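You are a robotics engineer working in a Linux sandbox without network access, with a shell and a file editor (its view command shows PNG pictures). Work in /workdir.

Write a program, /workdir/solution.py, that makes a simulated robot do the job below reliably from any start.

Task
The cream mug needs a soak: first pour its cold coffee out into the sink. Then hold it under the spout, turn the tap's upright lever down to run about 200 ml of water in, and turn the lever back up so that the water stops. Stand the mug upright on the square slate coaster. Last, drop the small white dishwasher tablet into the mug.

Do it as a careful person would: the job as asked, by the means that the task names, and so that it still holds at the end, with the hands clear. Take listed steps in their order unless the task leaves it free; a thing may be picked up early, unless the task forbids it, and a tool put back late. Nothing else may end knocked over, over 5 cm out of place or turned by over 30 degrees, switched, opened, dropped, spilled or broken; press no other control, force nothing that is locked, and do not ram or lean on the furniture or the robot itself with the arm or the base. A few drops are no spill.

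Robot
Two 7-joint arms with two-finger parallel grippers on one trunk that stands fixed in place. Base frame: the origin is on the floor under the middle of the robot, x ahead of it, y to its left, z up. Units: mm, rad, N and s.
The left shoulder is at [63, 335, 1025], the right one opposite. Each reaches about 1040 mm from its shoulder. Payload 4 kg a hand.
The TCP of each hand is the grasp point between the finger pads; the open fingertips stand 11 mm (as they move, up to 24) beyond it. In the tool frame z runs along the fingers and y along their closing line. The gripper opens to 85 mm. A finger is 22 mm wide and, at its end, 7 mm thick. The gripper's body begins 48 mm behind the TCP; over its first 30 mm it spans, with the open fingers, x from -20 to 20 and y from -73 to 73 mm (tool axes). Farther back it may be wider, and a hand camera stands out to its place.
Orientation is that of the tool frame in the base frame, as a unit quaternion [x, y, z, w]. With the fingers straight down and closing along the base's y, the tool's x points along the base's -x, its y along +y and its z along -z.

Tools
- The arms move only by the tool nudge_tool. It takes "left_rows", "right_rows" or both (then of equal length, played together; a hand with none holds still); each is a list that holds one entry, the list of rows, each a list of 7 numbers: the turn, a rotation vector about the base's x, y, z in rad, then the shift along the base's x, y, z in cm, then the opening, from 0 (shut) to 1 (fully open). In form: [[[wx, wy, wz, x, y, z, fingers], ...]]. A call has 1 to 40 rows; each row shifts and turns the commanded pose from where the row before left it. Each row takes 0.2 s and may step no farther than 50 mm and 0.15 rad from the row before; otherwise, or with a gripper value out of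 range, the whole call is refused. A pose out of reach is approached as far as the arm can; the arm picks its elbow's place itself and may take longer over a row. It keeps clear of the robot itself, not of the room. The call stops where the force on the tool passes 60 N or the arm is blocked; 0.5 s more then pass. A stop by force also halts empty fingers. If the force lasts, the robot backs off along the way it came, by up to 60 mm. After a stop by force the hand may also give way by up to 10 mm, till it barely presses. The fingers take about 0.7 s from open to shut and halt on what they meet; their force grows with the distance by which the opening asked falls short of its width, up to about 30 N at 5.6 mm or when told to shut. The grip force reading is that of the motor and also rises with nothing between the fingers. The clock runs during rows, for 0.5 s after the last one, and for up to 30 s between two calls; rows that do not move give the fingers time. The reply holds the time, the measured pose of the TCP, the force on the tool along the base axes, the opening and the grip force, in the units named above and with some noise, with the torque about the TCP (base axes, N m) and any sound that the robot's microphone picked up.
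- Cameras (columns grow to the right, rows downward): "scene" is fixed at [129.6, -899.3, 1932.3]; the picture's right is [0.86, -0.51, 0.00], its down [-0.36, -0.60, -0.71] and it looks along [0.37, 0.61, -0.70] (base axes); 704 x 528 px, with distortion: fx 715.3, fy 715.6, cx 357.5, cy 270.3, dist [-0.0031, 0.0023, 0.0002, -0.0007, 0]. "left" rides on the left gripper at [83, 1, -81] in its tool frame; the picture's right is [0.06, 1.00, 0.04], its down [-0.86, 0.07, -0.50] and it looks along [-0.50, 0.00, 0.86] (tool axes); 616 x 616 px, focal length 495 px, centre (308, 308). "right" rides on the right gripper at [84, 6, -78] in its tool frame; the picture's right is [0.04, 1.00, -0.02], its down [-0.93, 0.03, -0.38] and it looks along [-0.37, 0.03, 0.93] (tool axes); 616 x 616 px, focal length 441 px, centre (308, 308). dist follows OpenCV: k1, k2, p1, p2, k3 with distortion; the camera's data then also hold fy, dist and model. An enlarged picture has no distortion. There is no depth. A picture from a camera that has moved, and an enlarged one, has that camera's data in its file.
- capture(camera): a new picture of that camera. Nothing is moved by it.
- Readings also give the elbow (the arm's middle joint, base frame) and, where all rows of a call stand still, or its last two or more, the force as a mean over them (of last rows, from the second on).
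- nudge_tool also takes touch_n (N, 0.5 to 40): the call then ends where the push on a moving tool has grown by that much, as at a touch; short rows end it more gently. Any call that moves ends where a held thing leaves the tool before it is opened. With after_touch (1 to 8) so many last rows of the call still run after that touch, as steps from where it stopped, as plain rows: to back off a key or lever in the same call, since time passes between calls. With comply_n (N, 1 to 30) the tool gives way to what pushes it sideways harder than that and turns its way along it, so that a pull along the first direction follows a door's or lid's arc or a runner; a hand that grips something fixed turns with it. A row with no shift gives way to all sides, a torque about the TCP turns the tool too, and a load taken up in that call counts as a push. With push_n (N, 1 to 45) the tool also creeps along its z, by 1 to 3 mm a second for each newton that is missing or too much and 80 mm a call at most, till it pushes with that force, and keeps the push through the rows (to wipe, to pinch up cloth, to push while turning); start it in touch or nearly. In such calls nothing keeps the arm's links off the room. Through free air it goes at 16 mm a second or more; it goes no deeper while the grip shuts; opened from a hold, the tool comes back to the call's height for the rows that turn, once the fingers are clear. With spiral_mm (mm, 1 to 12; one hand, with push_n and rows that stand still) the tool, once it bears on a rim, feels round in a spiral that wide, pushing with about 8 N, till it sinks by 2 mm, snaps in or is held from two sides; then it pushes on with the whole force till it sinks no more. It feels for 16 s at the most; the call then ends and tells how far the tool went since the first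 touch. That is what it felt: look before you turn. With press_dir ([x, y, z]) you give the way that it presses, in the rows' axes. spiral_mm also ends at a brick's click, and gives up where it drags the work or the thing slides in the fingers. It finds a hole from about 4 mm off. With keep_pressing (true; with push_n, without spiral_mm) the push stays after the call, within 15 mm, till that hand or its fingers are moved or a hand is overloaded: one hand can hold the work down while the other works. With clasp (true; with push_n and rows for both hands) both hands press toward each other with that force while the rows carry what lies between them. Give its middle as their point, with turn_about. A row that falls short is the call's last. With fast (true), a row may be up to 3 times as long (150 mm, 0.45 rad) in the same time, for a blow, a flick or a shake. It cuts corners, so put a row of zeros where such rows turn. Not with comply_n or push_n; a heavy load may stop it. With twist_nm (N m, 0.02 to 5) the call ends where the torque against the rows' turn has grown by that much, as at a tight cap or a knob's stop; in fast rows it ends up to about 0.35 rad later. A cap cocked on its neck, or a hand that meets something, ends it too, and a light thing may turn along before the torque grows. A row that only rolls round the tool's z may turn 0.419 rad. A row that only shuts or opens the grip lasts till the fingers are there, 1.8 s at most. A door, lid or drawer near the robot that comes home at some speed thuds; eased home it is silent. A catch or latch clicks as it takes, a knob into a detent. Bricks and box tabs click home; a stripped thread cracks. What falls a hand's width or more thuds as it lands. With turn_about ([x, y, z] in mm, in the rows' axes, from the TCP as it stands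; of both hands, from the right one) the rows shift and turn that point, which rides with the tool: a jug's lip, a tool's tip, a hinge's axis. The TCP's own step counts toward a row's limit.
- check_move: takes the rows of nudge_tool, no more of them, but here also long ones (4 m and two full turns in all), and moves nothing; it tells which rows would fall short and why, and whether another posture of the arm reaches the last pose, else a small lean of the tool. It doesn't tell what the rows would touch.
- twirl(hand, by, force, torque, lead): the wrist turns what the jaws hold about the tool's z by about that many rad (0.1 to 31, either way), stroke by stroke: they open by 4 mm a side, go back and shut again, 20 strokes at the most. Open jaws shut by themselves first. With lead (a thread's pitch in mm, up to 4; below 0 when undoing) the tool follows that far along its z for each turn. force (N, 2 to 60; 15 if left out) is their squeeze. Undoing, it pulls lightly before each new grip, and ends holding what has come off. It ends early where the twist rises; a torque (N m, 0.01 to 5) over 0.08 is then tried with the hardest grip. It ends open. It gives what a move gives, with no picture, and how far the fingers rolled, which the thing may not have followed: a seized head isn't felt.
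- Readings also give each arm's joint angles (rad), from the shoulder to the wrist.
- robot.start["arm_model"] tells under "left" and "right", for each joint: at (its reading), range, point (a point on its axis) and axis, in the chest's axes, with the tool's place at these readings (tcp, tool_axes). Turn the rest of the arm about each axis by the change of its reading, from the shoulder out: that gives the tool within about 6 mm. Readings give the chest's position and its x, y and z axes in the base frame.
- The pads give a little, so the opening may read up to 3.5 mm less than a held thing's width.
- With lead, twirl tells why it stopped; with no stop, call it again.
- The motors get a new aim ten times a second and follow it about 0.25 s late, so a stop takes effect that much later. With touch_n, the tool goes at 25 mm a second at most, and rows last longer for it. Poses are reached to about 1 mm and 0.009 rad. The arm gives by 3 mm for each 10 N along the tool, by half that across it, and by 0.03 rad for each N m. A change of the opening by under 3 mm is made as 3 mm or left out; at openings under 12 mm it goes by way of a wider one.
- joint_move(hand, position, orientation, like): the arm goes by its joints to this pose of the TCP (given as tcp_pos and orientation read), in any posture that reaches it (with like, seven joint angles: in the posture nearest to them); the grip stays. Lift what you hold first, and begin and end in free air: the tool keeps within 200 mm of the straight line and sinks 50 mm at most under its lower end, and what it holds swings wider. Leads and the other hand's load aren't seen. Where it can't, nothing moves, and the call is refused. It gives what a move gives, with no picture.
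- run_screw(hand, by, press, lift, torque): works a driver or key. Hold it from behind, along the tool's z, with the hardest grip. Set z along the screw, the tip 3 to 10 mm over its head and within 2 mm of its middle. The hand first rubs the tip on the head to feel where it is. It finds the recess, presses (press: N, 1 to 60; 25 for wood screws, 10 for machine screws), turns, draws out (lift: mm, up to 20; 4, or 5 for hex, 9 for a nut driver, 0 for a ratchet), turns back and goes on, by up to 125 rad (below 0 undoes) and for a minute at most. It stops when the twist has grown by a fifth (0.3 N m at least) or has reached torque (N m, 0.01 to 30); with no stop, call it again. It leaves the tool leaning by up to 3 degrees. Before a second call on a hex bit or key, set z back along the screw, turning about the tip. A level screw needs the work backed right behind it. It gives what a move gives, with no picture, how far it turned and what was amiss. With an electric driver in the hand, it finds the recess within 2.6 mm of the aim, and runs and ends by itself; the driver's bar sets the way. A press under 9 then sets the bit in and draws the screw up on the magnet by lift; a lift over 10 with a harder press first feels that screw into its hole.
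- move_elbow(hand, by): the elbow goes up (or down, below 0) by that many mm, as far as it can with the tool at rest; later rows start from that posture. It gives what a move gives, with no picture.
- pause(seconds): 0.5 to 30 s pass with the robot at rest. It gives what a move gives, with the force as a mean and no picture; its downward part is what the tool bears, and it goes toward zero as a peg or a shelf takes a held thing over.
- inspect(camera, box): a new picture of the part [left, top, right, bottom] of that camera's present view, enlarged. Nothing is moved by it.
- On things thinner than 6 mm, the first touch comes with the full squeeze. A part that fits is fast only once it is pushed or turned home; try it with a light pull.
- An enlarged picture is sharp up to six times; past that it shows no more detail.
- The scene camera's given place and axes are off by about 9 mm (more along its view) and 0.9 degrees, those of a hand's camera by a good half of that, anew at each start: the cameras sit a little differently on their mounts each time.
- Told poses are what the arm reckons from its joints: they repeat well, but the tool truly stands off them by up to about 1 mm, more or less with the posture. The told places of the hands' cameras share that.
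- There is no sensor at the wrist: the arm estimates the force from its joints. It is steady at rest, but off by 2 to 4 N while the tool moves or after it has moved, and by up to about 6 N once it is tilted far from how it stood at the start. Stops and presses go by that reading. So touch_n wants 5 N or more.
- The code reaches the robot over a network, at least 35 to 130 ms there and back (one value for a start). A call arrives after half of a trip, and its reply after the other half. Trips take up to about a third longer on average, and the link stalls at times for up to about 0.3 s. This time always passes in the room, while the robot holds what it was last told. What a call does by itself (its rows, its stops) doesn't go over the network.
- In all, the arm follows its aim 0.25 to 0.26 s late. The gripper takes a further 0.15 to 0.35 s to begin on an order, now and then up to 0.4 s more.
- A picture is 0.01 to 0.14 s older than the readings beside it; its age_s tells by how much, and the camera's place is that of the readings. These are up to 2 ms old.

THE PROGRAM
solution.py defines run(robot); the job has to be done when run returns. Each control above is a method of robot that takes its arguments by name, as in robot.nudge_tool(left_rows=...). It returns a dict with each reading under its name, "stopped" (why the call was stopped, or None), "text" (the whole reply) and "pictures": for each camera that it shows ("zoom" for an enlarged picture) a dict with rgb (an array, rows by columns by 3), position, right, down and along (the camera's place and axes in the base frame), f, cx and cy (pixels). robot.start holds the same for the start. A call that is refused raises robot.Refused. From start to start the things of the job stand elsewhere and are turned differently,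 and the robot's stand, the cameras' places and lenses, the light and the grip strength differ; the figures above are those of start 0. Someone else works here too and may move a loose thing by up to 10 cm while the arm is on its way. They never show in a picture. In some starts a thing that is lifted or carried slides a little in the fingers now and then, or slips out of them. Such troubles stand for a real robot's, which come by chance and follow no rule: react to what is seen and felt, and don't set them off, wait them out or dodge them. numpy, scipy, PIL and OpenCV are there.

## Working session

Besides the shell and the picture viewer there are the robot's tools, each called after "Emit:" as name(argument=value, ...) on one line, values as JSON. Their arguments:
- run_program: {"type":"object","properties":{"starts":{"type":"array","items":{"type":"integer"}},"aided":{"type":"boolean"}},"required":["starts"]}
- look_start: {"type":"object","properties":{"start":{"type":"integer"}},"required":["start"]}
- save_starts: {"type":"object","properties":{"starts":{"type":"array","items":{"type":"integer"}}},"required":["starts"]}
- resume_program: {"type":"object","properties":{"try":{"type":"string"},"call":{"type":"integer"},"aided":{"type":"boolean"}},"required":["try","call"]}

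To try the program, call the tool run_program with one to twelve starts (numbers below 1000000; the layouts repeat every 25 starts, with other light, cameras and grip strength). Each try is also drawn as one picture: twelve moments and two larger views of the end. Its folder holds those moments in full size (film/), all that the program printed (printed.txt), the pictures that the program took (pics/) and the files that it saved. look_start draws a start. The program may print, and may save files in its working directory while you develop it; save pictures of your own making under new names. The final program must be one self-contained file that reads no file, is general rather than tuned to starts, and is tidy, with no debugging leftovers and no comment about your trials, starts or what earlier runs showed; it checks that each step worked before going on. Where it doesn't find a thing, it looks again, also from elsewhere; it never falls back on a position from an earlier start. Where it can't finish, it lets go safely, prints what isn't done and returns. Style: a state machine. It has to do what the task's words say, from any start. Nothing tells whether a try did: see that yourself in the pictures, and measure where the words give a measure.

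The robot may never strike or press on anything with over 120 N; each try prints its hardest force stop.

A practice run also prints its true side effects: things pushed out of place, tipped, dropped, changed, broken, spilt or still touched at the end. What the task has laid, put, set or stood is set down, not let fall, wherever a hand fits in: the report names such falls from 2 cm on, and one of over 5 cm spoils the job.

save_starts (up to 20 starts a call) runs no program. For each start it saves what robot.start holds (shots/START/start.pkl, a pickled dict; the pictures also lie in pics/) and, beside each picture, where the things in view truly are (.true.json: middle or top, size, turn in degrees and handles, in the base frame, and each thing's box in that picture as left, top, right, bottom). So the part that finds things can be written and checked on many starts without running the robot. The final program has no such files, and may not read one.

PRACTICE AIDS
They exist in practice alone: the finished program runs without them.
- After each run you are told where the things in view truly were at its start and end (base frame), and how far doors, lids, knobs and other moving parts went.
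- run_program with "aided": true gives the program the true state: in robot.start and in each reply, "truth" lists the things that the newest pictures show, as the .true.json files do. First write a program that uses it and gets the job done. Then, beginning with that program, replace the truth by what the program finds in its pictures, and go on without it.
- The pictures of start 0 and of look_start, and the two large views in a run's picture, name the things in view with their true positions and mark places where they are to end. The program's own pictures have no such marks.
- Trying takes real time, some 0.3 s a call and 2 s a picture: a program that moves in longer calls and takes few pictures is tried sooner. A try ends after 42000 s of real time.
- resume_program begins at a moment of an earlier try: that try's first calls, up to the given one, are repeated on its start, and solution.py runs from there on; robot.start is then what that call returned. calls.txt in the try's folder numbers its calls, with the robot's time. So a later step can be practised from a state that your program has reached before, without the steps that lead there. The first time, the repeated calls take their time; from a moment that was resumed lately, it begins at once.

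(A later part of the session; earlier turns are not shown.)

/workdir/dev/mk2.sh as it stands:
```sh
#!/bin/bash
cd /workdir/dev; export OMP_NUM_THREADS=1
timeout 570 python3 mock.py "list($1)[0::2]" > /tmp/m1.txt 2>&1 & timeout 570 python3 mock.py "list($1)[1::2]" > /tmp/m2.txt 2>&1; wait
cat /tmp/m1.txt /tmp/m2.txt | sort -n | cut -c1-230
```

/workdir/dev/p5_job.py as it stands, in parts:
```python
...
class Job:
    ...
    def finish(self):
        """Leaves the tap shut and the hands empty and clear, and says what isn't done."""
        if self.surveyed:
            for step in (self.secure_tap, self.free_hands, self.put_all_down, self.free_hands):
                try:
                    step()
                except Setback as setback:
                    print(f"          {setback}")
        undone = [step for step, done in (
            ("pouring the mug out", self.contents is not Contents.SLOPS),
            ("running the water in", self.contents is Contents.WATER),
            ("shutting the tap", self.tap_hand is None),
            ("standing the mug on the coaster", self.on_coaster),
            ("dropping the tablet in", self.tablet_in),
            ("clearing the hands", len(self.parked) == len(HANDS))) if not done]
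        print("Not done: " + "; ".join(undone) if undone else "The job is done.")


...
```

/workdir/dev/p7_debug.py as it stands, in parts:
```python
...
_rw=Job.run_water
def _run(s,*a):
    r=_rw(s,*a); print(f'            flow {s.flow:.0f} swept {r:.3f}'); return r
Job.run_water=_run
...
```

```bash
cd /workdir/dev && sed -i 's/def _run(s,\*a):/def _run(s,*a,**k):/; s/r=_rw(s,\*a)/r=_rw(s,*a,**k)/' p7_debug.py && ./mk2.sh "range(25)" | sed 's/ az.*pitch [0-9]* / /; s/The job is done./ok/' | cut -c1-190
```

```text
0 yaw 1 t 249 cpu 11 picks 3 jm 4 br 0 M 3158 gap 27 short 3 water 183 right   ok []
1 yaw -1 t 257 cpu 11 picks 3 jm 5 br 1 M 3228 gap 26 short 0 water 183 right   ok []
2 yaw -2 t 282 cpu 17 picks 3 jm 7 br 0 M 3151 gap 28 short 0 water 199 right   ok []
3 yaw 6 t 265 cpu 14 picks 3 jm 5 br 0 M 3294 gap 24 short 1 water 199 right   ok []
4 yaw 2 t 322 cpu 22 picks 4 jm 7 br 0 M 3246 gap 27 short 0 water 183 right   ok []
5 yaw 40 t 267 cpu 15 picks 3 jm 4 br 0 M 3195 gap 19 short 1 water 200 left  STAND ok []
6 yaw 43 t 257 cpu 23 picks 3 jm 3 br 0 M 2886 gap 28 short 0 water 200 left  STAND ok []
7 yaw 47 t 329 cpu 24 picks 4 jm 4 br 1 M 3006 gap 16 short 2 water 200 left  STAND ok []
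8 yaw 7 t 238 cpu 11 picks 3 jm 4 br 0 M 3270 gap 27 short 0 water 183 right   ok []
9 yaw 43 t 239 cpu 13 picks 3 jm 3 br 0 M 2898 gap 24 short 0 water 200 left  STAND ok []
10 yaw -2 t 324 cpu 26 picks 4 jm 6 br 0 M 3128 gap 27 short 2 water 199 right   ok []
11 EXC TimeoutError()
12 EXC TimeoutError()
13 yaw -5 t 269 cpu 14 picks 3 jm 5 br 1 M 3077 gap 22 short 0 water 199 right   ok []
14 yaw 1 t 267 cpu 17 picks 3 jm 5 br 0 M 3198 gap 27 short 0 water 199 right   ok []
15 yaw 6 t 253 cpu 9 picks 3 jm 5 br 0 M 3244 gap 27 short 0 water 199 right   ok []
16 yaw 41 t 261 cpu 11 picks 3 jm 3 br 0 M 2992 gap 24 short 0 water 200 left  STAND ok []
17 yaw 1 t 285 cpu 17 picks 3 jm 6 br 0 M 3214 gap 22 short 0 water 183 right   ok []
18 yaw 5 t 256 cpu 16 picks 3 jm 4 br 1 M 3232 gap 18 short 0 water 199 right   ok []
19 yaw 3 t 313 cpu 21 picks 4 jm 6 br 0 M 3129 gap 14 short 2 water 183 right   ok []
20 yaw -7 t 255 cpu 15 picks 3 jm 5 br 0 M 3074 gap 22 short 0 water 183 right   ok []
21 yaw 5 t 294 cpu 23 picks 4 jm 4 br 0 M 3181 gap 26 short 0 water 184 right   ok []
22 yaw 1 t 284 cpu 25 picks 4 jm 4 br 0 M 3063 gap 9 short 0 water 183 right   ok []
23 yaw 52 t 292 cpu 24 picks 4 jm 4 br 0 M 2666 gap -0 short 0 water 200 left  STAND ok ['found no clear way to stand the mug down']
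24 yaw 43 t 266 cpu 12 picks 3 jm 4 br 0 M 3125 gap 24 short 0 water 200 left  STAND ok []
```

```bash
cd /workdir/dev && cat mv.sh; for n in 11 12 23; do ./mv.sh $n 2>&1 | grep -v swing | cut -c1-150 | head -34; done
```

```text
#!/bin/bash
cd /workdir/dev; OMP_NUM_THREADS=1 python3 mock.py "[$1]" 2>/dev/null | grep -v "held:\|swing\|  flow\|  lever 0\|viewpoint: " | cut -c1-170 | head -${2:-40}
{'mug': array([ -39., -315.,   48.]), 'slate coaster': array([ 169., -309.,    3.]), 'dishwasher tablet': array([-217., -360.,    8.])} 46.0 [-737.   
   0.0 s  SURVEY
  47.5 s  PICK_MUG
            to the mug: left #0/12 at [-158. -330.  205.] az 1 pitch 45 err 0.0 q [-2.  -1.  -1.3  1.2 -0.7  1.3 -0.6]
  67.2 s  CARRY_MUG
  67.3 s  POUR
            over the bowl: left #5/40 at [-10. -40.  85.] az 22 pitch 45 err 0.1 q [-2.9 -0.3 -2.7  1.9  0.9  0.7 -1.7]
  94.0 s  CARRY_MUG
  94.1 s  SET_DOWN
            to stand the mug down: left #0/18 at [ 45.  -1. -65.] az 21 pitch 45 err 0.2 q [-2.9 -0.8 -2.3  2.   1.2  0.1 -2.2]
 105.2 s  FILL_STANDING
          the hands can't reach spout and lever at once, so the mug stands under the spout
            to the lever: left #5/12 at [ 118. -160.  212.] az 40 pitch 10 err 0.2 q [-0.2  1.  -0.7  1.   1.9  1.9 -1.9]
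          the mug holds 145 ml
 159.1 s  FILL_STANDING
          the hands can't reach spout and lever at once, so the mug stands under the spout
            to the lever: left #5/12 at [ 118. -160.  212.] az 40 pitch 10 err 0.2 q [-0.2  1.  -0.7  1.   1.9  1.9 -1.9]
          the mug holds 200 ml
 215.1 s  PICK_MUG
            to the mug: left #0/12 at [-43. -55.  35.] az 31 pitch 45 err 0.0 q [-2.4 -0.7 -2.   1.9  0.2  0.6 -1.4]
 250.0 s  CARRY_MUG
 250.1 s  SET_DOWN
          found no clear way to stand the mug down
 252.2 s  RECOVER
 252.2 s  CARRY_MUG
 252.3 s  SET_DOWN
          found no clear way to stand the mug down
 254.4 s  RECOVER
 254.4 s  CARRY_MUG
 254.5 s  SET_DOWN

{'mug': array([  27., -264.,   48.]), 'slate coaster': array([  65., -483.,    4.]), 'dishwasher tablet': array([-210., -244.,    9.])} -38.0 [-761.8 
   0.0 s  SURVEY
  53.5 s  PICK_MUG
            to the mug: right #0/12 at [ -91. -230.  206.] az -12 pitch 45 err 0.0 q [-1.3 -0.2 -0.9  1.9  0.3  0.6 -0.7]
  69.5 s  CARRY_MUG
  69.6 s  POUR
            over the bowl: right #0/40 at [-10.  10.  65.] az 61 pitch 45 err 0.1 q [ 2.1 -0.6  2.2  1.8 -0.   0.3  0.8]
  98.8 s  CARRY_MUG
  98.9 s  SET_DOWN
            to stand the mug down: right #0/17 at [ 45.  -1. -65.] az 18 pitch 45 err 0.1 q [ 0.2  0.7  0.4  1.9  0.3 -0.2 -0.6]
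 119.5 s  FILL_STANDING
          the hands can't reach spout and lever at once, so the mug stands under the spout
            to the lever: right #0/12 at [ 122. -168.  187.] az 43 pitch 0 err 0.0 q [-0.5  0.6  0.5  1.9  1.  -1.4 -0.7]
          the mug holds 144 ml
 147.2 s  FILL_STANDING
          the hands can't reach spout and lever at once, so the mug stands under the spout
            to the lever: right #0/12 at [ 122. -168.  187.] az 43 pitch 0 err 0.0 q [-0.5  0.7  0.5  1.9  1.  -1.4 -0.7]
          the mug holds 200 ml
 172.2 s  PICK_MUG
            to the mug: right #1/12 at [-46. -50.  36.] az 28 pitch 45 err 0.1 q [ 0.2  0.3  0.5  2.2  1.1 -0.2 -1.1]
 185.6 s  CARRY_MUG
 185.7 s  SET_DOWN
          the right arm stopped: the hand fell short of its aim
 201.1 s  RECOVER
 201.1 s  CARRY_MUG
 201.2 s  SET_DOWN
          found no clear way to stand the mug down
 205.3 s  RECOVER
 205.3 s  CARRY_MUG
 205.4 s  SET_DOWN
          found no clear way to stand the mug down
 209.5 s  RECOVER
 209.5 s  CARRY_MUG
 209.6 s  SET_DOWN
{'mug': array([-253., -434.,   47.]), 'slate coaster': array([ 237., -346.,    3.]), 'dishwasher tablet': array([-101., -429.,    8.])} 15.0 [-818.3 -
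   0.0 s  SURVEY
            GAP -0.47885522663371205
  47.8 s  PICK_MUG
            to the mug: left #0/12 at [-382. -435.  210.] az -2 pitch 45 err 0.0 q [-1.4 -1.1 -0.9  1.9 -0.6  1.3 -0.4]
  75.5 s  CARRY_MUG
  75.6 s  POUR
            over the bowl: left #0/40 at [-10. -40.  85.] az -37 pitch 45 err 0.1 q [-2.3  1.2 -1.8  1.9  1.2  0.9  0. ]
 102.9 s  CARRY_MUG
 103.0 s  SET_DOWN
            to stand the mug down: left #0/17 at [ 45.   1. -65.] az -22 pitch 45 err 0.1 q [-2.   1.  -0.9  2.  -0.8 -0.1  1.9]
 116.5 s  FILL_STANDING
          the hands can't reach spout and lever at once, so the mug stands under the spout
            to the lever: left #0/12 at [ 117. -172.  203.] az 43 pitch 5 err 0.0 q [-0.4  0.7 -0.1  1.7 -1.4 -1.4  0.8]
          the mug holds 138 ml
 146.2 s  FILL_STANDING
          the hands can't reach spout and lever at once, so the mug stands under the spout
            to the lever: left #0/12 at [ 117. -172.  203.] az 43 pitch 5 err 0.0 q [-0.4  0.7 -0.1  1.7 -1.4 -1.4  0.8]
          the mug holds 200 ml
 169.0 s  PICK_MUG
            to the mug: left #0/12 at [-28. -25.  53.] az 18 pitch 60 err 0.2 q [-1.4  0.3 -0.4  2.1 -2.5 -0.4  2.4]
 186.6 s  CARRY_MUG
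 186.7 s  SET_DOWN
          found no clear way to stand the mug down
 186.8 s  RECOVER
 186.8 s  CARRY_MUG
 186.9 s  SET_DOWN
            to stand the mug down: left #10/25 at [ -7. 268. 105.] az 48 pitch 60 err 0.1 q [-1.8  0.5 -0.5  1.5 -2.5 -0.7  2.4]
 202.5 s  PICK_MUG
            to the mug: left #0/12 at [-77. 155. 187.] az 58 pitch 30 err 0.0 q [-1.3  0.1 -0.3  2.1 -1.6 -0.8  1.1]
 217.1 s  CARRY_MUG
 217.2 s  SET_DOWN
            to stand the mug down: left #0/25 at [ 234. -345.  111.] az -22 pitch 30 err 0.1 q [-0.9  0.7 -0.4  1.6 -0.6 -0.2  0.8]
 239.1 s  CHECK_MUG
```

```bash
cd /workdir/dev && ls -la && wc -l p*.py && cat build.sh mk2.sh mv.sh
```

```text
total 3060
drwxr-xr-x 2 agent agent    4096 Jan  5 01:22 .
drwxr-xr-x 7 agent agent    4096 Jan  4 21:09 ..
-rwxr-xr-x 1 agent agent     369 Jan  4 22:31 build.sh
-rw-r--r-- 1 agent agent   25517 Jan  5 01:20 e1.py
-rw-r--r-- 1 agent agent    2004 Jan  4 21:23 e2.py
-rw-r--r-- 1 agent agent    1032 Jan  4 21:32 e3.py
-rw-r--r-- 1 agent agent    1612 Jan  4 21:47 e4.py
-rw-r--r-- 1 agent agent    1609 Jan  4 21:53 e5.py
-rw-r--r-- 1 agent agent    1639 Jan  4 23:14 e6.py
-rw-r--r-- 1 agent agent     406 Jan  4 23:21 ed.py
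-rw-r--r-- 1 agent agent     924 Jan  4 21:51 grid.py
-rw-r--r-- 1 agent agent    1417 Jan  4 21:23 kin0.py
-rw-r--r-- 1 agent agent 2794686 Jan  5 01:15 m.png
-rwxr-xr-x 1 agent agent     242 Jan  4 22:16 mk2.sh
-rw-r--r-- 1 agent agent    6592 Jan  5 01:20 mock.py
-rw-r--r-- 1 agent agent     594 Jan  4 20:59 mont.py
-rwxr-xr-x 1 agent agent     170 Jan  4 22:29 mv.sh
-rw-r--r-- 1 agent agent    7751 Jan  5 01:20 p1_base.py
-rw-r--r-- 1 agent agent   20206 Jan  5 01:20 p2_arm.py
-rw-r--r-- 1 agent agent    2013 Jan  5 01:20 p3_stub.py
-rw-r--r-- 1 agent agent   38104 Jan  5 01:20 p3_vision.py
-rw-r--r-- 1 agent agent   13709 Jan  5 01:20 p4_plan.py
-rw-r--r-- 1 agent agent   41070 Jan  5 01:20 p5_job.py
-rw-r--r-- 1 agent agent       0 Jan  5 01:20 p6_stub.py
-rw-r--r-- 1 agent agent    1213 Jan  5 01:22 p7_debug.py
-rw-r--r-- 1 agent agent    1370 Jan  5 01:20 p8_vdebug.py
-rw-r--r-- 1 agent agent     643 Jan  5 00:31 pk.py
-rw-r--r-- 1 agent agent     184 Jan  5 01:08 sh.py
-rw-r--r-- 1 agent agent    1899 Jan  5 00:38 t1.py
-rw-r--r-- 1 agent agent    2141 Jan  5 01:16 t10.py
-rw-r--r-- 1 agent agent     589 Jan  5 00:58 t2.py
-rw-r--r-- 1 agent agent    3028 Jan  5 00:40 t3.py
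-rw-r--r-- 1 agent agent     274 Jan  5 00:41 t4.py
-rw-r--r-- 1 agent agent     485 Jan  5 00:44 t5.py
-rw-r--r-- 1 agent agent     795 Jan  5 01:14 t6.py
-rw-r--r-- 1 agent agent     870 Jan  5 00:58 t7.py
-rw-r--r-- 1 agent agent    1160 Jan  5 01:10 t8.py
-rw-r--r-- 1 agent agent     457 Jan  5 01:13 t9.py
-rw-r--r-- 1 agent agent     276 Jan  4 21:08 tr.py
-rw-r--r-- 1 agent agent     526 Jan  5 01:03 v1.py
-rw-r--r-- 1 agent agent    1322 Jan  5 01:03 v2.py
-rw-r--r-- 1 agent agent    1528 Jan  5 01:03 v3.py
-rw-r--r-- 1 agent agent     767 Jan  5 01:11 v4.py
-rw-r--r-- 1 agent agent     327 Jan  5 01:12 v5.py
-rw-r--r-- 1 agent agent     171 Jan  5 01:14 v6.py
-rw-r--r-- 1 agent agent    4125 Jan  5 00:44 vl.py
-rw-r--r-- 1 agent agent    5229 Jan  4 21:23 xlib.py
   224 p1_base.py
   385 p2_arm.py
    47 p3_stub.py
   674 p3_vision.py
   234 p4_plan.py
   819 p5_job.py
     0 p6_stub.py
    25 p7_debug.py
    26 p8_vdebug.py
    15 pk.py
  2449 total
#!/bin/bash
cd /workdir/dev
case $1 in
 aided) cat p1_base.py p2_arm.py p3_stub.py p4_plan.py p5_job.py p6_stub.py p7_debug.py > ../solution.py;;
 debug) cat p1_base.py p2_arm.py p3_vision.py p4_plan.py p5_job.py p7_debug.py p8_vdebug.py > ../solution.py;;
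 final) cat p1_base.py p2_arm.py p3_vision.py p4_plan.py p5_job.py > ../solution.py;;
esac
wc -l ../solution.py
#!/bin/bash
cd /workdir/dev; export OMP_NUM_THREADS=1
timeout 570 python3 mock.py "list($1)[0::2]" > /tmp/m1.txt 2>&1 & timeout 570 python3 mock.py "list($1)[1::2]" > /tmp/m2.txt 2>&1; wait
cat /tmp/m1.txt /tmp/m2.txt | sort -n | cut -c1-230
#!/bin/bash
cd /workdir/dev; OMP_NUM_THREADS=1 python3 mock.py "[$1]" 2>/dev/null | grep -v "held:\|swing\|  flow\|  lever 0\|viewpoint: " | cut -c1-170 | head -${2:-40}
```

```bash
cd /workdir/dev && cat p5_job.py
```

```text
# ------------------------------------------------------------------------------------- the tap

WATER_ML, WATER_LEAST, WATER_MOST = 200.0, 182.0, 232.0


class Lever:
    """The tap's lever in a hand's grip. Logs its angle over time, since the flow goes with the angle."""
    ROW_S, DELAY_S, STEP = 0.2, 0.25, 5 * DEG

    def __init__(self, arm, kitchen, viewpoint, upright_view, drag):
        self.arm, self.kitchen = arm, kitchen
        self.viewpoint, self.upright_view = viewpoint, upright_view
        self.idle_force = arm.reading("wrist_force")
        self.grip = self.aimed = arm.pose
        self.aim, self.lag, self.drag = 0.0, 0.0, drag
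        self.log, self.is_held = [], False

    def seize(self, angle):
        """Shuts the fingers on the rod, which leans by this angle, and gives way to any side load."""
        width = self.arm.set_opening(0)
        across = self.arm.axes[:, 1]
        load = (self.arm.reading("wrist_force") - self.idle_force) @ across
        if abs(load) > 6:
            self.arm.send([np.append(np.zeros(3), 0.015 * load * across)] + [np.zeros(6)])
        self.aimed = self.arm.pose
        self.grip = self.aimed - (lever_pose(self.kitchen, self.aimed, angle, 0.0) - self.aimed)
        self.grip[5], self.aim = 0.0, angle
        self.is_held = 6 < width < 19

    @property
    def angle(self):
        spoke = np.subtract(Kitchen.LEVER_GRIP, Kitchen.LEVER_PIVOT) * self.kitchen.scale
        spoke = spoke + (self.arm.tcp - self.grip[:3]) @ self.kitchen.axes
        return np.arctan2(-spoke[0], spoke[2])

    @property
    def force(self):
        return abs((self.arm.reading("wrist_force") - self.idle_force) @ self.kitchen.axes[:, 0])

    def swing(self, aim):
        """Carries the aim round the pivot; the arm gives under the load, so the lever lags behind."""
        before = self.angle
        aims = np.linspace(self.aim, aim, int(np.ceil(abs(aim - self.aim) / self.STEP + 1e-6)) + 1)

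        def angles():
            return np.maximum(np.clip(before, aims - self.lag, aims + self.lag), 0)

        poses = np.array([lever_pose(self.kitchen, self.grip, *pair) for pair in zip(aims, angles())])[1:]
        stopped = self.arm.follow([poses], aim=self.aimed)
        if stopped:
            self.aim, self.aimed = self.angle, self.arm.pose
            raise Setback(f"the lever hand stopped: {stopped}")
        self.aim, self.aimed = aim, poses[-1]
        if aim > before + 2 * DEG:
            self.lag, self.drag = np.clip(aim - self.angle, 0, 10 * DEG), self.force
        times = self.arm.link.clock - 0.5 + self.DELAY_S - self.ROW_S * np.arange(len(aims))[::-1]
        self.log += list(zip(times, angles()))

    def swept(self, until):
        """The lever's angle summed over time, in rad s."""
        times, angles = np.array(self.log + [(max(until, self.log[-1][0]), self.log[-1][1])]).T
        return np.sum(np.diff(times) * (angles[1:] + angles[:-1]) / 2)

    def closing_sweep(self):
        """What a closing that begins now will add to that sum."""
        speed = self.STEP / self.ROW_S
        return self.angle * (0.1 + self.DELAY_S + (self.aim - self.angle + self.lag + self.angle / 2) / speed)

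    def open(self, angle):
        if not self.log:
            self.swing(11 * DEG)
        self.swing(angle + self.lag)

    def shut(self):
        """Pushes the lever up against its stop. A part of the push stays, so that nothing draws it back."""
        firm = np.clip(self.drag + 14, 36, 46)
        for _ in range(2):
            with suppress(Setback):     # a stop by force may back the hand off, and the lever with it
                self.swing(-self.lag / 2)
                for _ in range(12):
                    if self.force > firm or self.angle < -3.5 * DEG:
                        break
                    self.swing(self.aim - np.clip((firm + 4 - self.force) / 10, 0.8, 2) * DEG)
                return self.swing(self.aim + 0.6 * (self.angle - self.aim))
            self.lag, firm = 0.0, firm - 5


# ------------------------------------------------------------------------------------- the job

@dataclass
class Hold:
    """The mug in a hand: the plan's grip, and where the mug was last seen in the tool frame."""
    arm: Arm
    grip: int
    turn: int
    planned_pitch: float
    handle: float       # its azimuth from the hand's
    rim: np.ndarray
    axis: np.ndarray
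    doubts: int = 0     # how often setting it down was broken off

    @property
    def pitch(self):
        """The hand's pitch that has the mug upright."""
        return np.arctan2(-self.axis[2], self.axis[0])

    def corrected(self, pose):
        """The pose that has the mug where the planned pose would have had it."""
        rim = pose[:3] + rim_offset(pose[3], self.planned_pitch)
        pose = make_pose(rim, pose[3], self.pitch)
        return moved(pose, -tool_axes(pose) @ self.rim)

    @property
    def is_poor(self):
        rim = tool_axes(make_pose(np.zeros(3), 0.0, self.pitch)) @ self.rim
        return rim[2] < 12 or rim[0] > 15 or abs(self.pitch - self.planned_pitch) > 14 * DEG


class State(Enum):
    SURVEY = auto()
    PICK_MUG = auto()
    CARRY_MUG = auto()
    POUR = auto()
    FILL = auto()
    FILL_STANDING = auto()
    SET_DOWN = auto()
    CHECK_MUG = auto()
    PICK_TABLET = auto()
    DROP_TABLET = auto()
    RECOVER = auto()
    DONE = auto()


class Job:
    """Each state is a method of that name, which does its step, checks it and returns the next state."""
    MOST_STEPS, MOST_SETBACKS = 90, 12
    # Sets of stations to look at the worktop from: u, v, distance, pitch, and azimuth from u, in degrees.
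    SEARCHES = (((-10, -360, 480, 40, 15), (-170, -340, 450, 55, 0), (-80, -560, 480, 45, -30)),
                ((90, -400, 400, 35, -20), (-150, -560, 400, 55, 20), (-110, -300, 400, 45, -45)),
                ((0, 0, 420, 45, 0), (-100, 380, 480, 45, 0)))

    def __init__(self, robot):
        self.link = Link(robot)
        self.arms = {hand: Arm(self.link, hand) for hand in HANDS}
        self.eyes = Eyes(self.link, self.arms)
        self.kitchen = self.mug = self.coaster = self.tablet = None
        self.clutter = []
        self.surveyed, self.setbacks = False, 0
        self.parked = set()
        self.plan = self.hold = self.lever = None
        self.tablet_hold = None             # the arm, and the tablet's middle in its tool frame
        self.contents, self.water = Contents.SLOPS, 0.0
        self.flow = 90.0                    # ml/s for each rad of the lever, until it is measured
        self.tap_hand = None                # the hand that opened the tap, until it is seen shut
        self.on_coaster = self.tablet_dropped = self.tablet_in = False

    def run(self):
        state = State.SURVEY
        try:
            for _ in range(self.MOST_STEPS):
                if state is State.DONE or self.setbacks > self.MOST_SETBACKS:
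                    break
                print(f"{self.link.clock:6.1f} s  {state.name}")
                try:
                    state = getattr(self, state.name.lower())()
                except Setback as setback:
                    print(f"          {setback}")
                    state, self.setbacks = State.RECOVER, self.setbacks + 1
        finally:
            self.finish()

    # Moving about

    def other(self, arm):
        return self.arms[HANDS[1 - HANDS.index(arm.name)]]

    def obstacles(self, arm=None, without=()):
        loose = [self.mug if self.hold is None else None,
                 None if self.tablet_hold or self.tablet_dropped else self.tablet]
        posts = [post for thing in loose if thing and not any(thing is x for x in without) for post in thing.posts()]
        return Obstacles(self.kitchen, self.clutter + posts, arm and self.other(arm).present_balls())

    def park_pose(self, arm):
        bearing = arm.side * np.clip(arm.side * self.kitchen.yaw + 50 * DEG, 25 * DEG, 90 * DEG)
        place = arm.shoulder + 400 * heading(bearing)
        return make_pose((place[0], place[1], self.kitchen.top + 330), bearing, 60 * DEG)

    def park(self, arm):
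        if arm.name in self.parked:
            return
        pose, bearing = self.park_pose(arm), arm.bearing(arm.tcp)
        # Failing that pose, any other will do that is high and near the shoulder: there the joints may swing freely.
        goals = [pose] + [make_pose(np.append((arm.shoulder + radius * heading(bearing))[:2], pose[2]), arm.pose[3], pitch)
                          for radius in (430, 520, 600) for pitch in (arm.pose[4], 50 * DEG, 25 * DEG)]
        paths = (arm.route(goal, self.obstacles(arm), thorough=thorough) for goal in goals for thorough in (False, True))
        path = next((path for path in paths if path is not None), None)
        if path is None:
            arm.raise_elbow(10)
            raise Setback(f"no clear way back for the {arm.name} arm")
        arm.run(path)
        arm.unwind(pose)
        self.parked.add(arm.name)

    def freshen(self, arm):
        """Gets the arm out of a wound-up posture."""
        if not (self.hold and self.hold.arm is arm):
            return self.park(arm)
        for bearing, lean in itertools.product((arm.bearing(arm.tcp), self.park_pose(arm)[3]), (0.25, -0.3)):
            pose = arm.straight_wrist_pose(bearing, self.hold.pitch, lean)
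            if self.obstacles(arm).gap(arm.planned_balls(pose, load=arm.load)) > 50:
                path = arm.route(pose, self.obstacles(arm), pace=Arm.SMOOTH, thorough=True)
                if path is not None:
                    arm.run(path)
                    arm.raise_elbow(4)
                    with suppress(Setback):
                        arm.unwind(pose, most_tilt=16 * DEG)
                    return

    def travel(self, options, aim, alone=True):
        """Takes the first of the options (arm, goal, poses to follow it, tag) with a clear way; returns its tag."""
        options = list(options)
        for fresh in (False, True):
            prepared = set()
            for rank, (arm, goal, then, tag) in enumerate(options if fresh else options[:4]):
                if arm.name not in prepared:
                    prepared.add(arm.name)
                    if alone:
                        self.park(self.other(arm))
                    if fresh:
                        self.freshen(arm)
                    arm.raise_elbow(10 if fresh else 70)
                pace = Arm.SMOOTH if arm.grip == 0 else Arm.BRISK
                reserve = 0.2 if fresh else 0.5
                path = arm.route(goal, self.obstacles(arm), then, pace, False, reserve)
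                if path is None and rank % 5 == 0:
                    path = arm.route(goal, self.obstacles(arm), then, pace, True, reserve)
                if path is not None:
                    self.parked.discard(arm.name)
                    arm.run(path)
                    if not then or arm.rehearse(np.vstack(arm.straight(then, Arm.BRISK))) is not None:
                        return tag
        raise NoWay(f"found no clear way {aim}")

    def look_at(self, target, distance, pitch, azimuth=None, hands=HANDS, opening=FULL_OPENING):
        """A picture of the target by the camera of whichever free hand gets the better view."""
        options = [(cost + 0.3 * (hand in self.parked), self.arms[hand], pose) for hand in hands
                   for cost, pose in views(self.arms[hand], self.eyes.mounts[hand], target, distance, pitch,
                                           self.obstacles(), azimuth)]
        options.sort(key=lambda option: option[0])
        arm = self.travel(((arm, pose, (), arm) for _, arm, pose in options), "to a viewpoint")
        arm.open_to(opening)
        return self.eyes.snap(arm.name)

    def scan(self, stations):
        """Pictures of the worktop from as many of these stations as can be reached."""
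        pictures = []
        for u, v, distance, pitch, turn in stations:
            with suppress(NoWay):
                target, azimuth = self.kitchen.point((u, v, 0)), self.kitchen.yaw + turn * DEG
                pictures.append(self.look_at(target, distance, pitch * DEG, azimuth))
        return pictures

    def see(self, find, pictures, near=None):
        """Finds a thing close to its last place, else anywhere in these pictures; or None."""
        bodies = post_bodies([(top, 0.8 * radius) for top, radius in self.clutter], self.kitchen)
        if find is not find_mug and self.mug and not self.hold:
            bodies += mug_bodies(self.mug)
        pictures = [picture.without(bodies) for picture in pictures]
        return (near and find(pictures, self.kitchen, near)) or find(pictures, self.kitchen)

    def locate(self, find, name, pictures=(), near=None):
        """As see(), but failing that it looks all over the worktop, from other places each time."""
        thing = self.see(find, pictures or [self.eyes.snap("scene")], near)
        for stations in self.SEARCHES:
            thing = thing or self.see(find, self.scan(stations) + [self.eyes.snap("scene")])
        if not thing:
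            raise Setback(f"the {name} is not to be seen")
        return thing

    def grounded(self, mug):
        """The mug at the very level of what it stands on."""
        if mug is None or mug.foot[2] < self.kitchen.top - 50:
            return mug
        on_coaster = self.coaster and norm((mug.foot - self.coaster.top)[:2]) < self.coaster.size[0] / 2
        return replace(mug, foot=np.append(mug.foot[:2], self.coaster.top[2] if on_coaster else self.kitchen.top))

    def see_mug(self, *cameras):
        return self.grounded(self.see(find_mug, [self.eyes.snap(camera) for camera in cameras], self.mug))

    def notice_moves(self, *cameras):
        """Looks whether the coaster or the tablet is somewhere else by now."""
        pictures, before = [self.eyes.snap(camera) for camera in cameras], (self.coaster, self.tablet)

        def newest(find, known):
            seen = self.see(find, pictures, known)
            return seen if seen and (not known or norm(seen.top - known.top) > 14) else known

        self.coaster = newest(find_coaster, self.coaster)
        if not self.tablet_dropped:
            self.tablet = newest(find_tablet, self.tablet)
        return self.coaster is not before[0] or self.tablet is not before[1]

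    def hover_pose(self, arm, near):
        """Where to stop for a look on the way to the pose near a thing."""
        inward = -heading(arm.bearing(near))
        poses = np.array([moved(near, 50 * np.cos(near[4]) * UP, back=80), moved(near, 70 * UP + 60 * inward),
                          moved(near, 70 * UP), moved(near, 30 * UP + 40 * inward), near])
        return poses[np.argmin(np.minimum(arm.strain(poses, self.obstacles()), [9, 9, 9, 9, 5]) + np.arange(5) / 4)]

    def withdraw(self, arm):
        """Draws the open hand back from between things."""
        near = moved(arm.pose, back=STAND_OFF)
        for pose in (near, moved(near, -40 * heading(arm.bearing(near))), moved(arm.pose, 40 * UP)):
< truncated lines 314-528 >
...r.tcp) > 6 or abs(hold.pitch - holder.pose[4]) > 5 * DEG:
                    holder.follow(holder.straight([hold.corrected(pose)], Arm.SLOW))
                swept = self.run_water(WATER_ML, watched=True)
                self.judge_water(self.watch_hold().volume, self.flow * swept)
        self.leave_lever()
        if (self.watch_hold().volume or 0) > self.water + 20:
            self.tap_hand, self.contents = self.other(holder), Contents.NOTHING
            raise Setback("the water still runs")
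        return State.CARRY_MUG

    def gauge_standing_mug(self):
        picture = self.look_at(self.mug.rim, 330, 35 * DEG)
        self.mug = self.locate(find_mug, "mug", [picture], self.mug)
        return look_inside(picture, self.mug.scale, self.mug.rim).volume

    def is_under_spout(self):
        return self.mug is not None and norm((self.mug.foot - self.kitchen.point(Kitchen.OUTLET))[:2]) < 20

    def fill_standing(self):
        levers = [(cost, self.arms[hand], grip) for hand in HANDS for grip, cost in zip(*self.plan.levers[hand])]
        if not levers:
            raise Setback("neither hand reaches the lever")
        arm = min(levers, key=lambda lever: lever[0])[1]
        print("          the hands can't reach spout and lever at once, so the mug stands under the spout")
        self.take_lever(arm, self.plan.levers[arm.name][0][:12], True)
        # No camera watches the water here, so a first part tells the flow for the rest.
        before, swept = self.water, self.run_water(min(WATER_ML, self.water + 130), watched=False)
        self.leave_lever()
        self.judge_water(self.gauge_standing_mug(), self.flow * swept)
        if self.water > before + 60:
            self.flow = np.clip((self.water - before) / swept, 45, 250)
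        return State.FILL_STANDING if self.contents is Contents.NOTHING and self.is_under_spout() else State.PICK_MUG

    def stand_mug(self, puts, wary=False):
        """Stands the held mug on the first of these (spot, azimuth) that it gets to; returns that spot.

        If wary it looks once more from there, and returns None if things have been moved.
        """
        hold, arm = self.hold, self.hold.arm

        def options():
            for spot, azimuth in puts:
                pose = mug_grip(self.mug, self.plan.spots[spot], azimuth, hold.planned_pitch)
                down = hold.corrected(pose)
                above = moved(down, LIFT * UP)
                yield arm, arm.drawn_in(above, arm.load.mass), (above, down, moved(down, back=STAND_OFF)), (spot, pose)

        spot, pose = self.travel(options(), "to stand the mug down")
        if wary and spot != MugPlan.BOWL and self.notice_moves(arm.name, "scene"):
            print("          things are not where they were seen before")
            return None
        self.watch_hold()
        down = hold.corrected(pose)
        if arm.overload(down, arm.load.mass) > 0:
            arm.brace(self.kitchen.top + 110)
        arm.go(moved(down, 24 * UP), pace=Arm.SLOW)
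        self.lower_mug(self.plan.spots[spot][2], pose[3] + hold.handle, 14 if spot == MugPlan.BOWL else 6)
        return spot

    def lower_mug(self, level, handle, doubt):
        """Lowers the mug until it touches, at about this level, and lets it go."""
        hold, arm = self.hold, self.hold.arm
        height = self.mug.rim[2] - self.mug.foot[2]
        down = moved(arm.pose, (level + height - (arm.tcp + arm.axes @ hold.rim)[2]) * UP)
        if arm.tcp[2] > down[2] + doubt + 5:
            arm.go(moved(down, (doubt + 3) * UP), pace=Arm.SLOW)
        arm.follow(arm.straight([moved(down, -doubt * UP)], (1.6, 0.03)), touch_n=7)
        self.mug = replace(self.mug, foot=np.append((arm.tcp + arm.axes @ hold.rim)[:2], level), handle=handle)
        self.let_mug_go()
        self.withdraw(arm)

    def let_mug_go(self):
        arm, self.hold = self.hold.arm, None
        arm.load = NO_LOAD
        arm.set_opening(FULL_OPENING)

    def set_down(self):
        hold, arm = self.hold, self.hold.arm
        self.park(self.other(arm))
        self.notice_moves("scene")
        self.plan = MugPlan(self.arms, self.mug, self.coaster, self.obstacles())
        puts = self.plan.puts(self.contents, hold.grip, hold.turn, leeway=1 + self.setbacks)
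        spot = self.stand_mug(puts or self.plan.refuges(hold.grip, hold.turn), wary=hold.doubts < 3)
        if spot is None:
            hold.doubts += 1
            return State.SET_DOWN
        if spot == MugPlan.COASTER:
            return State.CHECK_MUG
        self.mug = self.see_mug(arm.name)
        return State.FILL_STANDING if spot == MugPlan.BOWL and self.is_under_spout() else State.PICK_MUG

    def check_mug(self):
        """Sees that the mug stands on the coaster and, once the tablet is dropped, that it lies inside."""
        picture = self.look_at((self.mug.foot + self.mug.rim) / 2, 270, (50 + 10 * (self.setbacks % 3)) * DEG)
        self.mug = self.grounded(self.locate(find_mug, "mug", [picture], self.mug))
        self.coaster = self.locate(find_coaster, "coaster", [picture], self.coaster)
        self.on_coaster = norm((self.mug.foot - self.coaster.top)[:2]) < 12
        volume = look_inside(picture, self.mug.scale, self.mug.rim).volume
        if not self.tablet_dropped:
            self.water = volume or self.water
        elif not self.tablet_in:
            self.tablet_in = holds_tablet(picture, self.mug) or (volume or 0) > self.water + 16
            if not self.tablet_in:
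                self.tablet = self.locate(find_tablet, "tablet")
                self.tablet_dropped = False
        if not self.on_coaster:
            return State.PICK_MUG
        return State.DONE if self.tablet_in else State.PICK_TABLET

    def tablet_drops(self, arm, middle):
        """(cost, pose) that have the held tablet in the mug's mouth, best first."""
        turn, pitch, height = combinations(np.arange(-60, 61, 20) * DEG, np.arange(5, 86, 10) * DEG, (-8, 4, 14, 26))
        poses = make_pose(self.mug.rim + height[:, None] * UP, arm.bearing(self.mug.rim) + turn, pitch)
        poses = moved(poses, -tool_axes(poses) @ middle)
        costs = np.max([arm.strain(p, self.obstacles(), 45.0) for p in (poses, moved(poses, 35 * UP))], 0)
        costs = np.where(height > 26 - 36 * pitch, costs + height / 30, np.inf)
        return [(costs[i], poses[i]) for i, in best(costs, 10)]

    def tablet_picks(self, tablet, hands=HANDS):
        """(cost, arm, grip, width), best first; a hand that can't take it on to the mug comes last."""
        grips, widths = tablet_grips(tablet)
        obstacles, picks = self.obstacles(without=[self.tablet]), []
        obstacles.posts += [(top - 3 * UP, radius) for top, radius in self.coaster.posts()]
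        for arm in (self.arms[hand] for hand in hands):
            onward = min((cost for cost, _ in self.tablet_drops(arm, np.array([0, 0, 18.0]))), default=10.0)
            costs = np.max([arm.strain(p, obstacles, 62.0) for p in (
                grips, moved(grips, back=STAND_OFF), moved(grips, LIFT * UP))], 0)
            costs += onward + 0.5 * np.cos(grips[:, 4]) + widths / 60
            picks += [(costs[i], arm, grips[i], widths[i]) for i, in best(costs, 6)]
        return sorted(picks, key=lambda pick: pick[0])

    def pick_tablet(self):
        self.tablet = self.tablet or self.locate(find_tablet, "tablet")

        def options():
            for _, arm, grip, _ in self.tablet_picks(self.tablet):
                near = moved(grip, back=STAND_OFF)
                yield arm, self.hover_pose(arm, near), (near, grip, moved(grip, LIFT * UP)), (arm, grip)

        arm, grip = self.travel(options(), "to the tablet")
        arm.open_to(FULL_OPENING)
        planned, hover = self.tablet, arm.pose
        for close in (False, True):
            self.tablet = self.see(find_tablet, [self.eyes.snap(arm.name)], self.tablet)
            if not self.tablet or norm((self.tablet.top - planned.top)[:2]) > 14:
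                print("          the tablet is not where it was seen before")
                if close:
                    arm.go(hover)
                return State.PICK_TABLET
            grips, widths = tablet_grips(self.tablet)
            same = np.argmin(np.abs(wrap(grips[:, 3:5] - grip[3:5])).sum(1))
            grip, width = grips[same], widths[same]
            if close:
                arm.set_opening(width + 24)
            arm.go(moved(grip, back=24 if close else STAND_OFF))
        if arm.feel(grip, 8):
            if norm(arm.tcp - grip[:3]) > 7:
                raise Setback("the hand met something on its way round the tablet")
            arm.go(moved(arm.pose, 3 * UP))
        held = arm.set_opening(0)
        if abs(held - width) > 6:
            raise Setback(f"the fingers shut to {held:.0f} mm, which is not the tablet's width")
        self.tablet_hold = arm, (self.tablet.top - UP * self.tablet.size[2] / 2 - arm.tcp) @ arm.axes
        arm.load = Load(np.array([[*self.tablet_hold[1], 22.0]]), 0.0)
        arm.go(moved(grip, LIFT * UP), pace=Arm.SLOW)
        return State.DROP_TABLET

    def has_tablet(self):
        return self.tablet_hold[0].grip == 0 and self.tablet_hold[0].opening > 9

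    def let_tablet_go(self, gap):
        arm, self.tablet_hold = self.tablet_hold[0], None
        arm.load = NO_LOAD
        arm.set_opening(arm.opening + gap)

    def lay_tablet(self, spots):
        """Lays the held tablet on the first of these spots that the hand gets to."""
        arm, middle = self.tablet_hold
        poses = [make_pose(spot + UP * self.tablet.size[2] / 2, arm.bearing(spot), arm.pose[4]) for spot in spots]
        poses = [moved(pose, -tool_axes(pose) @ middle) for pose in poses]
        azimuth = arm.pose[3]
        spot, pose = self.travel(((arm, moved(pose, LIFT * UP), (pose,), (spot, pose))
                                  for spot, pose in zip(spots, poses)), "to lay the tablet down")
        arm.feel(pose, 7)
        self.let_tablet_go(20)
        self.tablet = replace(self.tablet, top=spot + UP * self.tablet.size[2], yaw=self.tablet.yaw + pose[3] - azimuth)
        self.withdraw(arm)
        arm.set_opening(FULL_OPENING)

    def drop_tablet(self):
        arm, middle = self.tablet_hold
        if not self.has_tablet():
            raise Setback("the tablet has left the fingers")
        drops = self.tablet_drops(arm, middle)
        if not drops:
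            # Out of this hand's reach: hand it over by way of a spot that is near both shoulders.
            spots = MugPlan.free_spots(self.mug, self.coaster, self.obstacles())
            self.lay_tablet(sorted(spots, key=lambda spot: max(norm(spot - a.shoulder) for a in self.arms.values())))
            return State.PICK_TABLET
        pose = self.travel(((arm, moved(pose, 35 * UP), (pose,), pose) for _, pose in drops), "over the mug")
        if not self.has_tablet():
            raise Setback("the tablet has left the fingers")
        mug = self.see_mug(arm.name, "scene")
        if mug and norm((mug.foot - self.mug.foot)[:2]) > 10:
            print("          the mug is not where it was seen before")
            self.mug = mug
            return State.DROP_TABLET
        if arm.feel(pose, 7) and self.has_tablet():
            raise Setback("the hand met something over the mug")
        self.let_tablet_go(9)
        self.tablet_dropped = True
        arm.go(moved(pose, 35 * UP), pace=Arm.SLOW)
        arm.set_opening(FULL_OPENING)
        return State.CHECK_MUG

    def secure_tap(self):
        """Shuts the tap if it may be running."""
        if self.tap_hand and not self.lever.is_held:
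            obstacles = self.obstacles(self.tap_hand)
            self.take_lever(self.tap_hand, lever_grips(self.tap_hand, obstacles)[0][:12], self.hold is None)
        if self.lever and self.lever.is_held:
            try:
                self.lever.shut()
            finally:
                self.leave_lever()

    def free_hands(self):
        """Forgets what has left the fingers, and draws the empty hands back and opens them."""
        if self.hold and not self.has_mug():
            self.let_mug_go()
            self.mug = None
        if self.tablet_hold and not self.has_tablet():
            self.tablet_dropped = norm((self.tablet_hold[0].tcp - self.mug.rim)[:2]) < 70
            self.let_tablet_go(20)
            self.tablet = None
        busy = [self.hold and self.hold.arm, self.tablet_hold and self.tablet_hold[0]]
        for arm in self.arms.values():
            if arm not in busy and arm.name not in self.parked:
                if arm.grip == 0:
                    arm.set_opening(arm.opening + 20)
                if arm.tcp[2] < self.kitchen.top + 160:
                    self.withdraw(arm)
                self.park(arm)
            if arm not in busy:
                arm.open_to(FULL_OPENING)

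    def recover(self):
        if not self.surveyed:
            return State.SURVEY
        self.secure_tap()
        self.free_hands()
        if self.hold:
            arm = self.hold.arm
            if abs(arm.pose[5]) > 0.01:
                arm.go(moved(arm.pose, roll=-arm.pose[5]))
            return State.CARRY_MUG
        if self.tablet_hold:
            return State.DROP_TABLET
        self.mug = self.mug or self.locate(find_mug, "mug")
        if self.contents is Contents.WATER and self.mug.foot[2] > self.kitchen.top - 50:
            return State.CHECK_MUG
        if self.contents is Contents.NOTHING and self.is_under_spout():
            self.judge_water(self.gauge_standing_mug())
        return State.FILL_STANDING if self.contents is Contents.NOTHING and self.is_under_spout() else State.PICK_MUG

    def put_all_down(self):
        if self.hold:
            self.stand_mug(self.plan.refuges(self.hold.grip, self.hold.turn))
        if self.tablet_hold:
            spots = MugPlan.free_spots(self.mug, self.coaster, self.obstacles())
            self.lay_tablet(sorted(spots, key=lambda spot: norm(spot - self.tablet_hold[0].tcp)))

    def finish(self):
        """Leaves the tap shut and the hands empty and clear, and says what isn't done."""
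        if self.surveyed:
            for step in (self.secure_tap, self.free_hands, self.put_all_down, self.free_hands):
                try:
                    step()
                except Setback as setback:
                    print(f"          {setback}")
        undone = [step for step, done in (
            ("pouring the mug out", self.contents is not Contents.SLOPS),
            ("running the water in", self.contents is Contents.WATER),
            ("shutting the tap", self.tap_hand is None),
            ("standing the mug on the coaster", self.on_coaster),
            ("dropping the tablet in", self.tablet_in),
            ("clearing the hands", len(self.parked) == len(HANDS))) if not done]
        print("Not done: " + "; ".join(undone) if undone else "The job is done.")


def run(robot):
    Job(robot).run()
```

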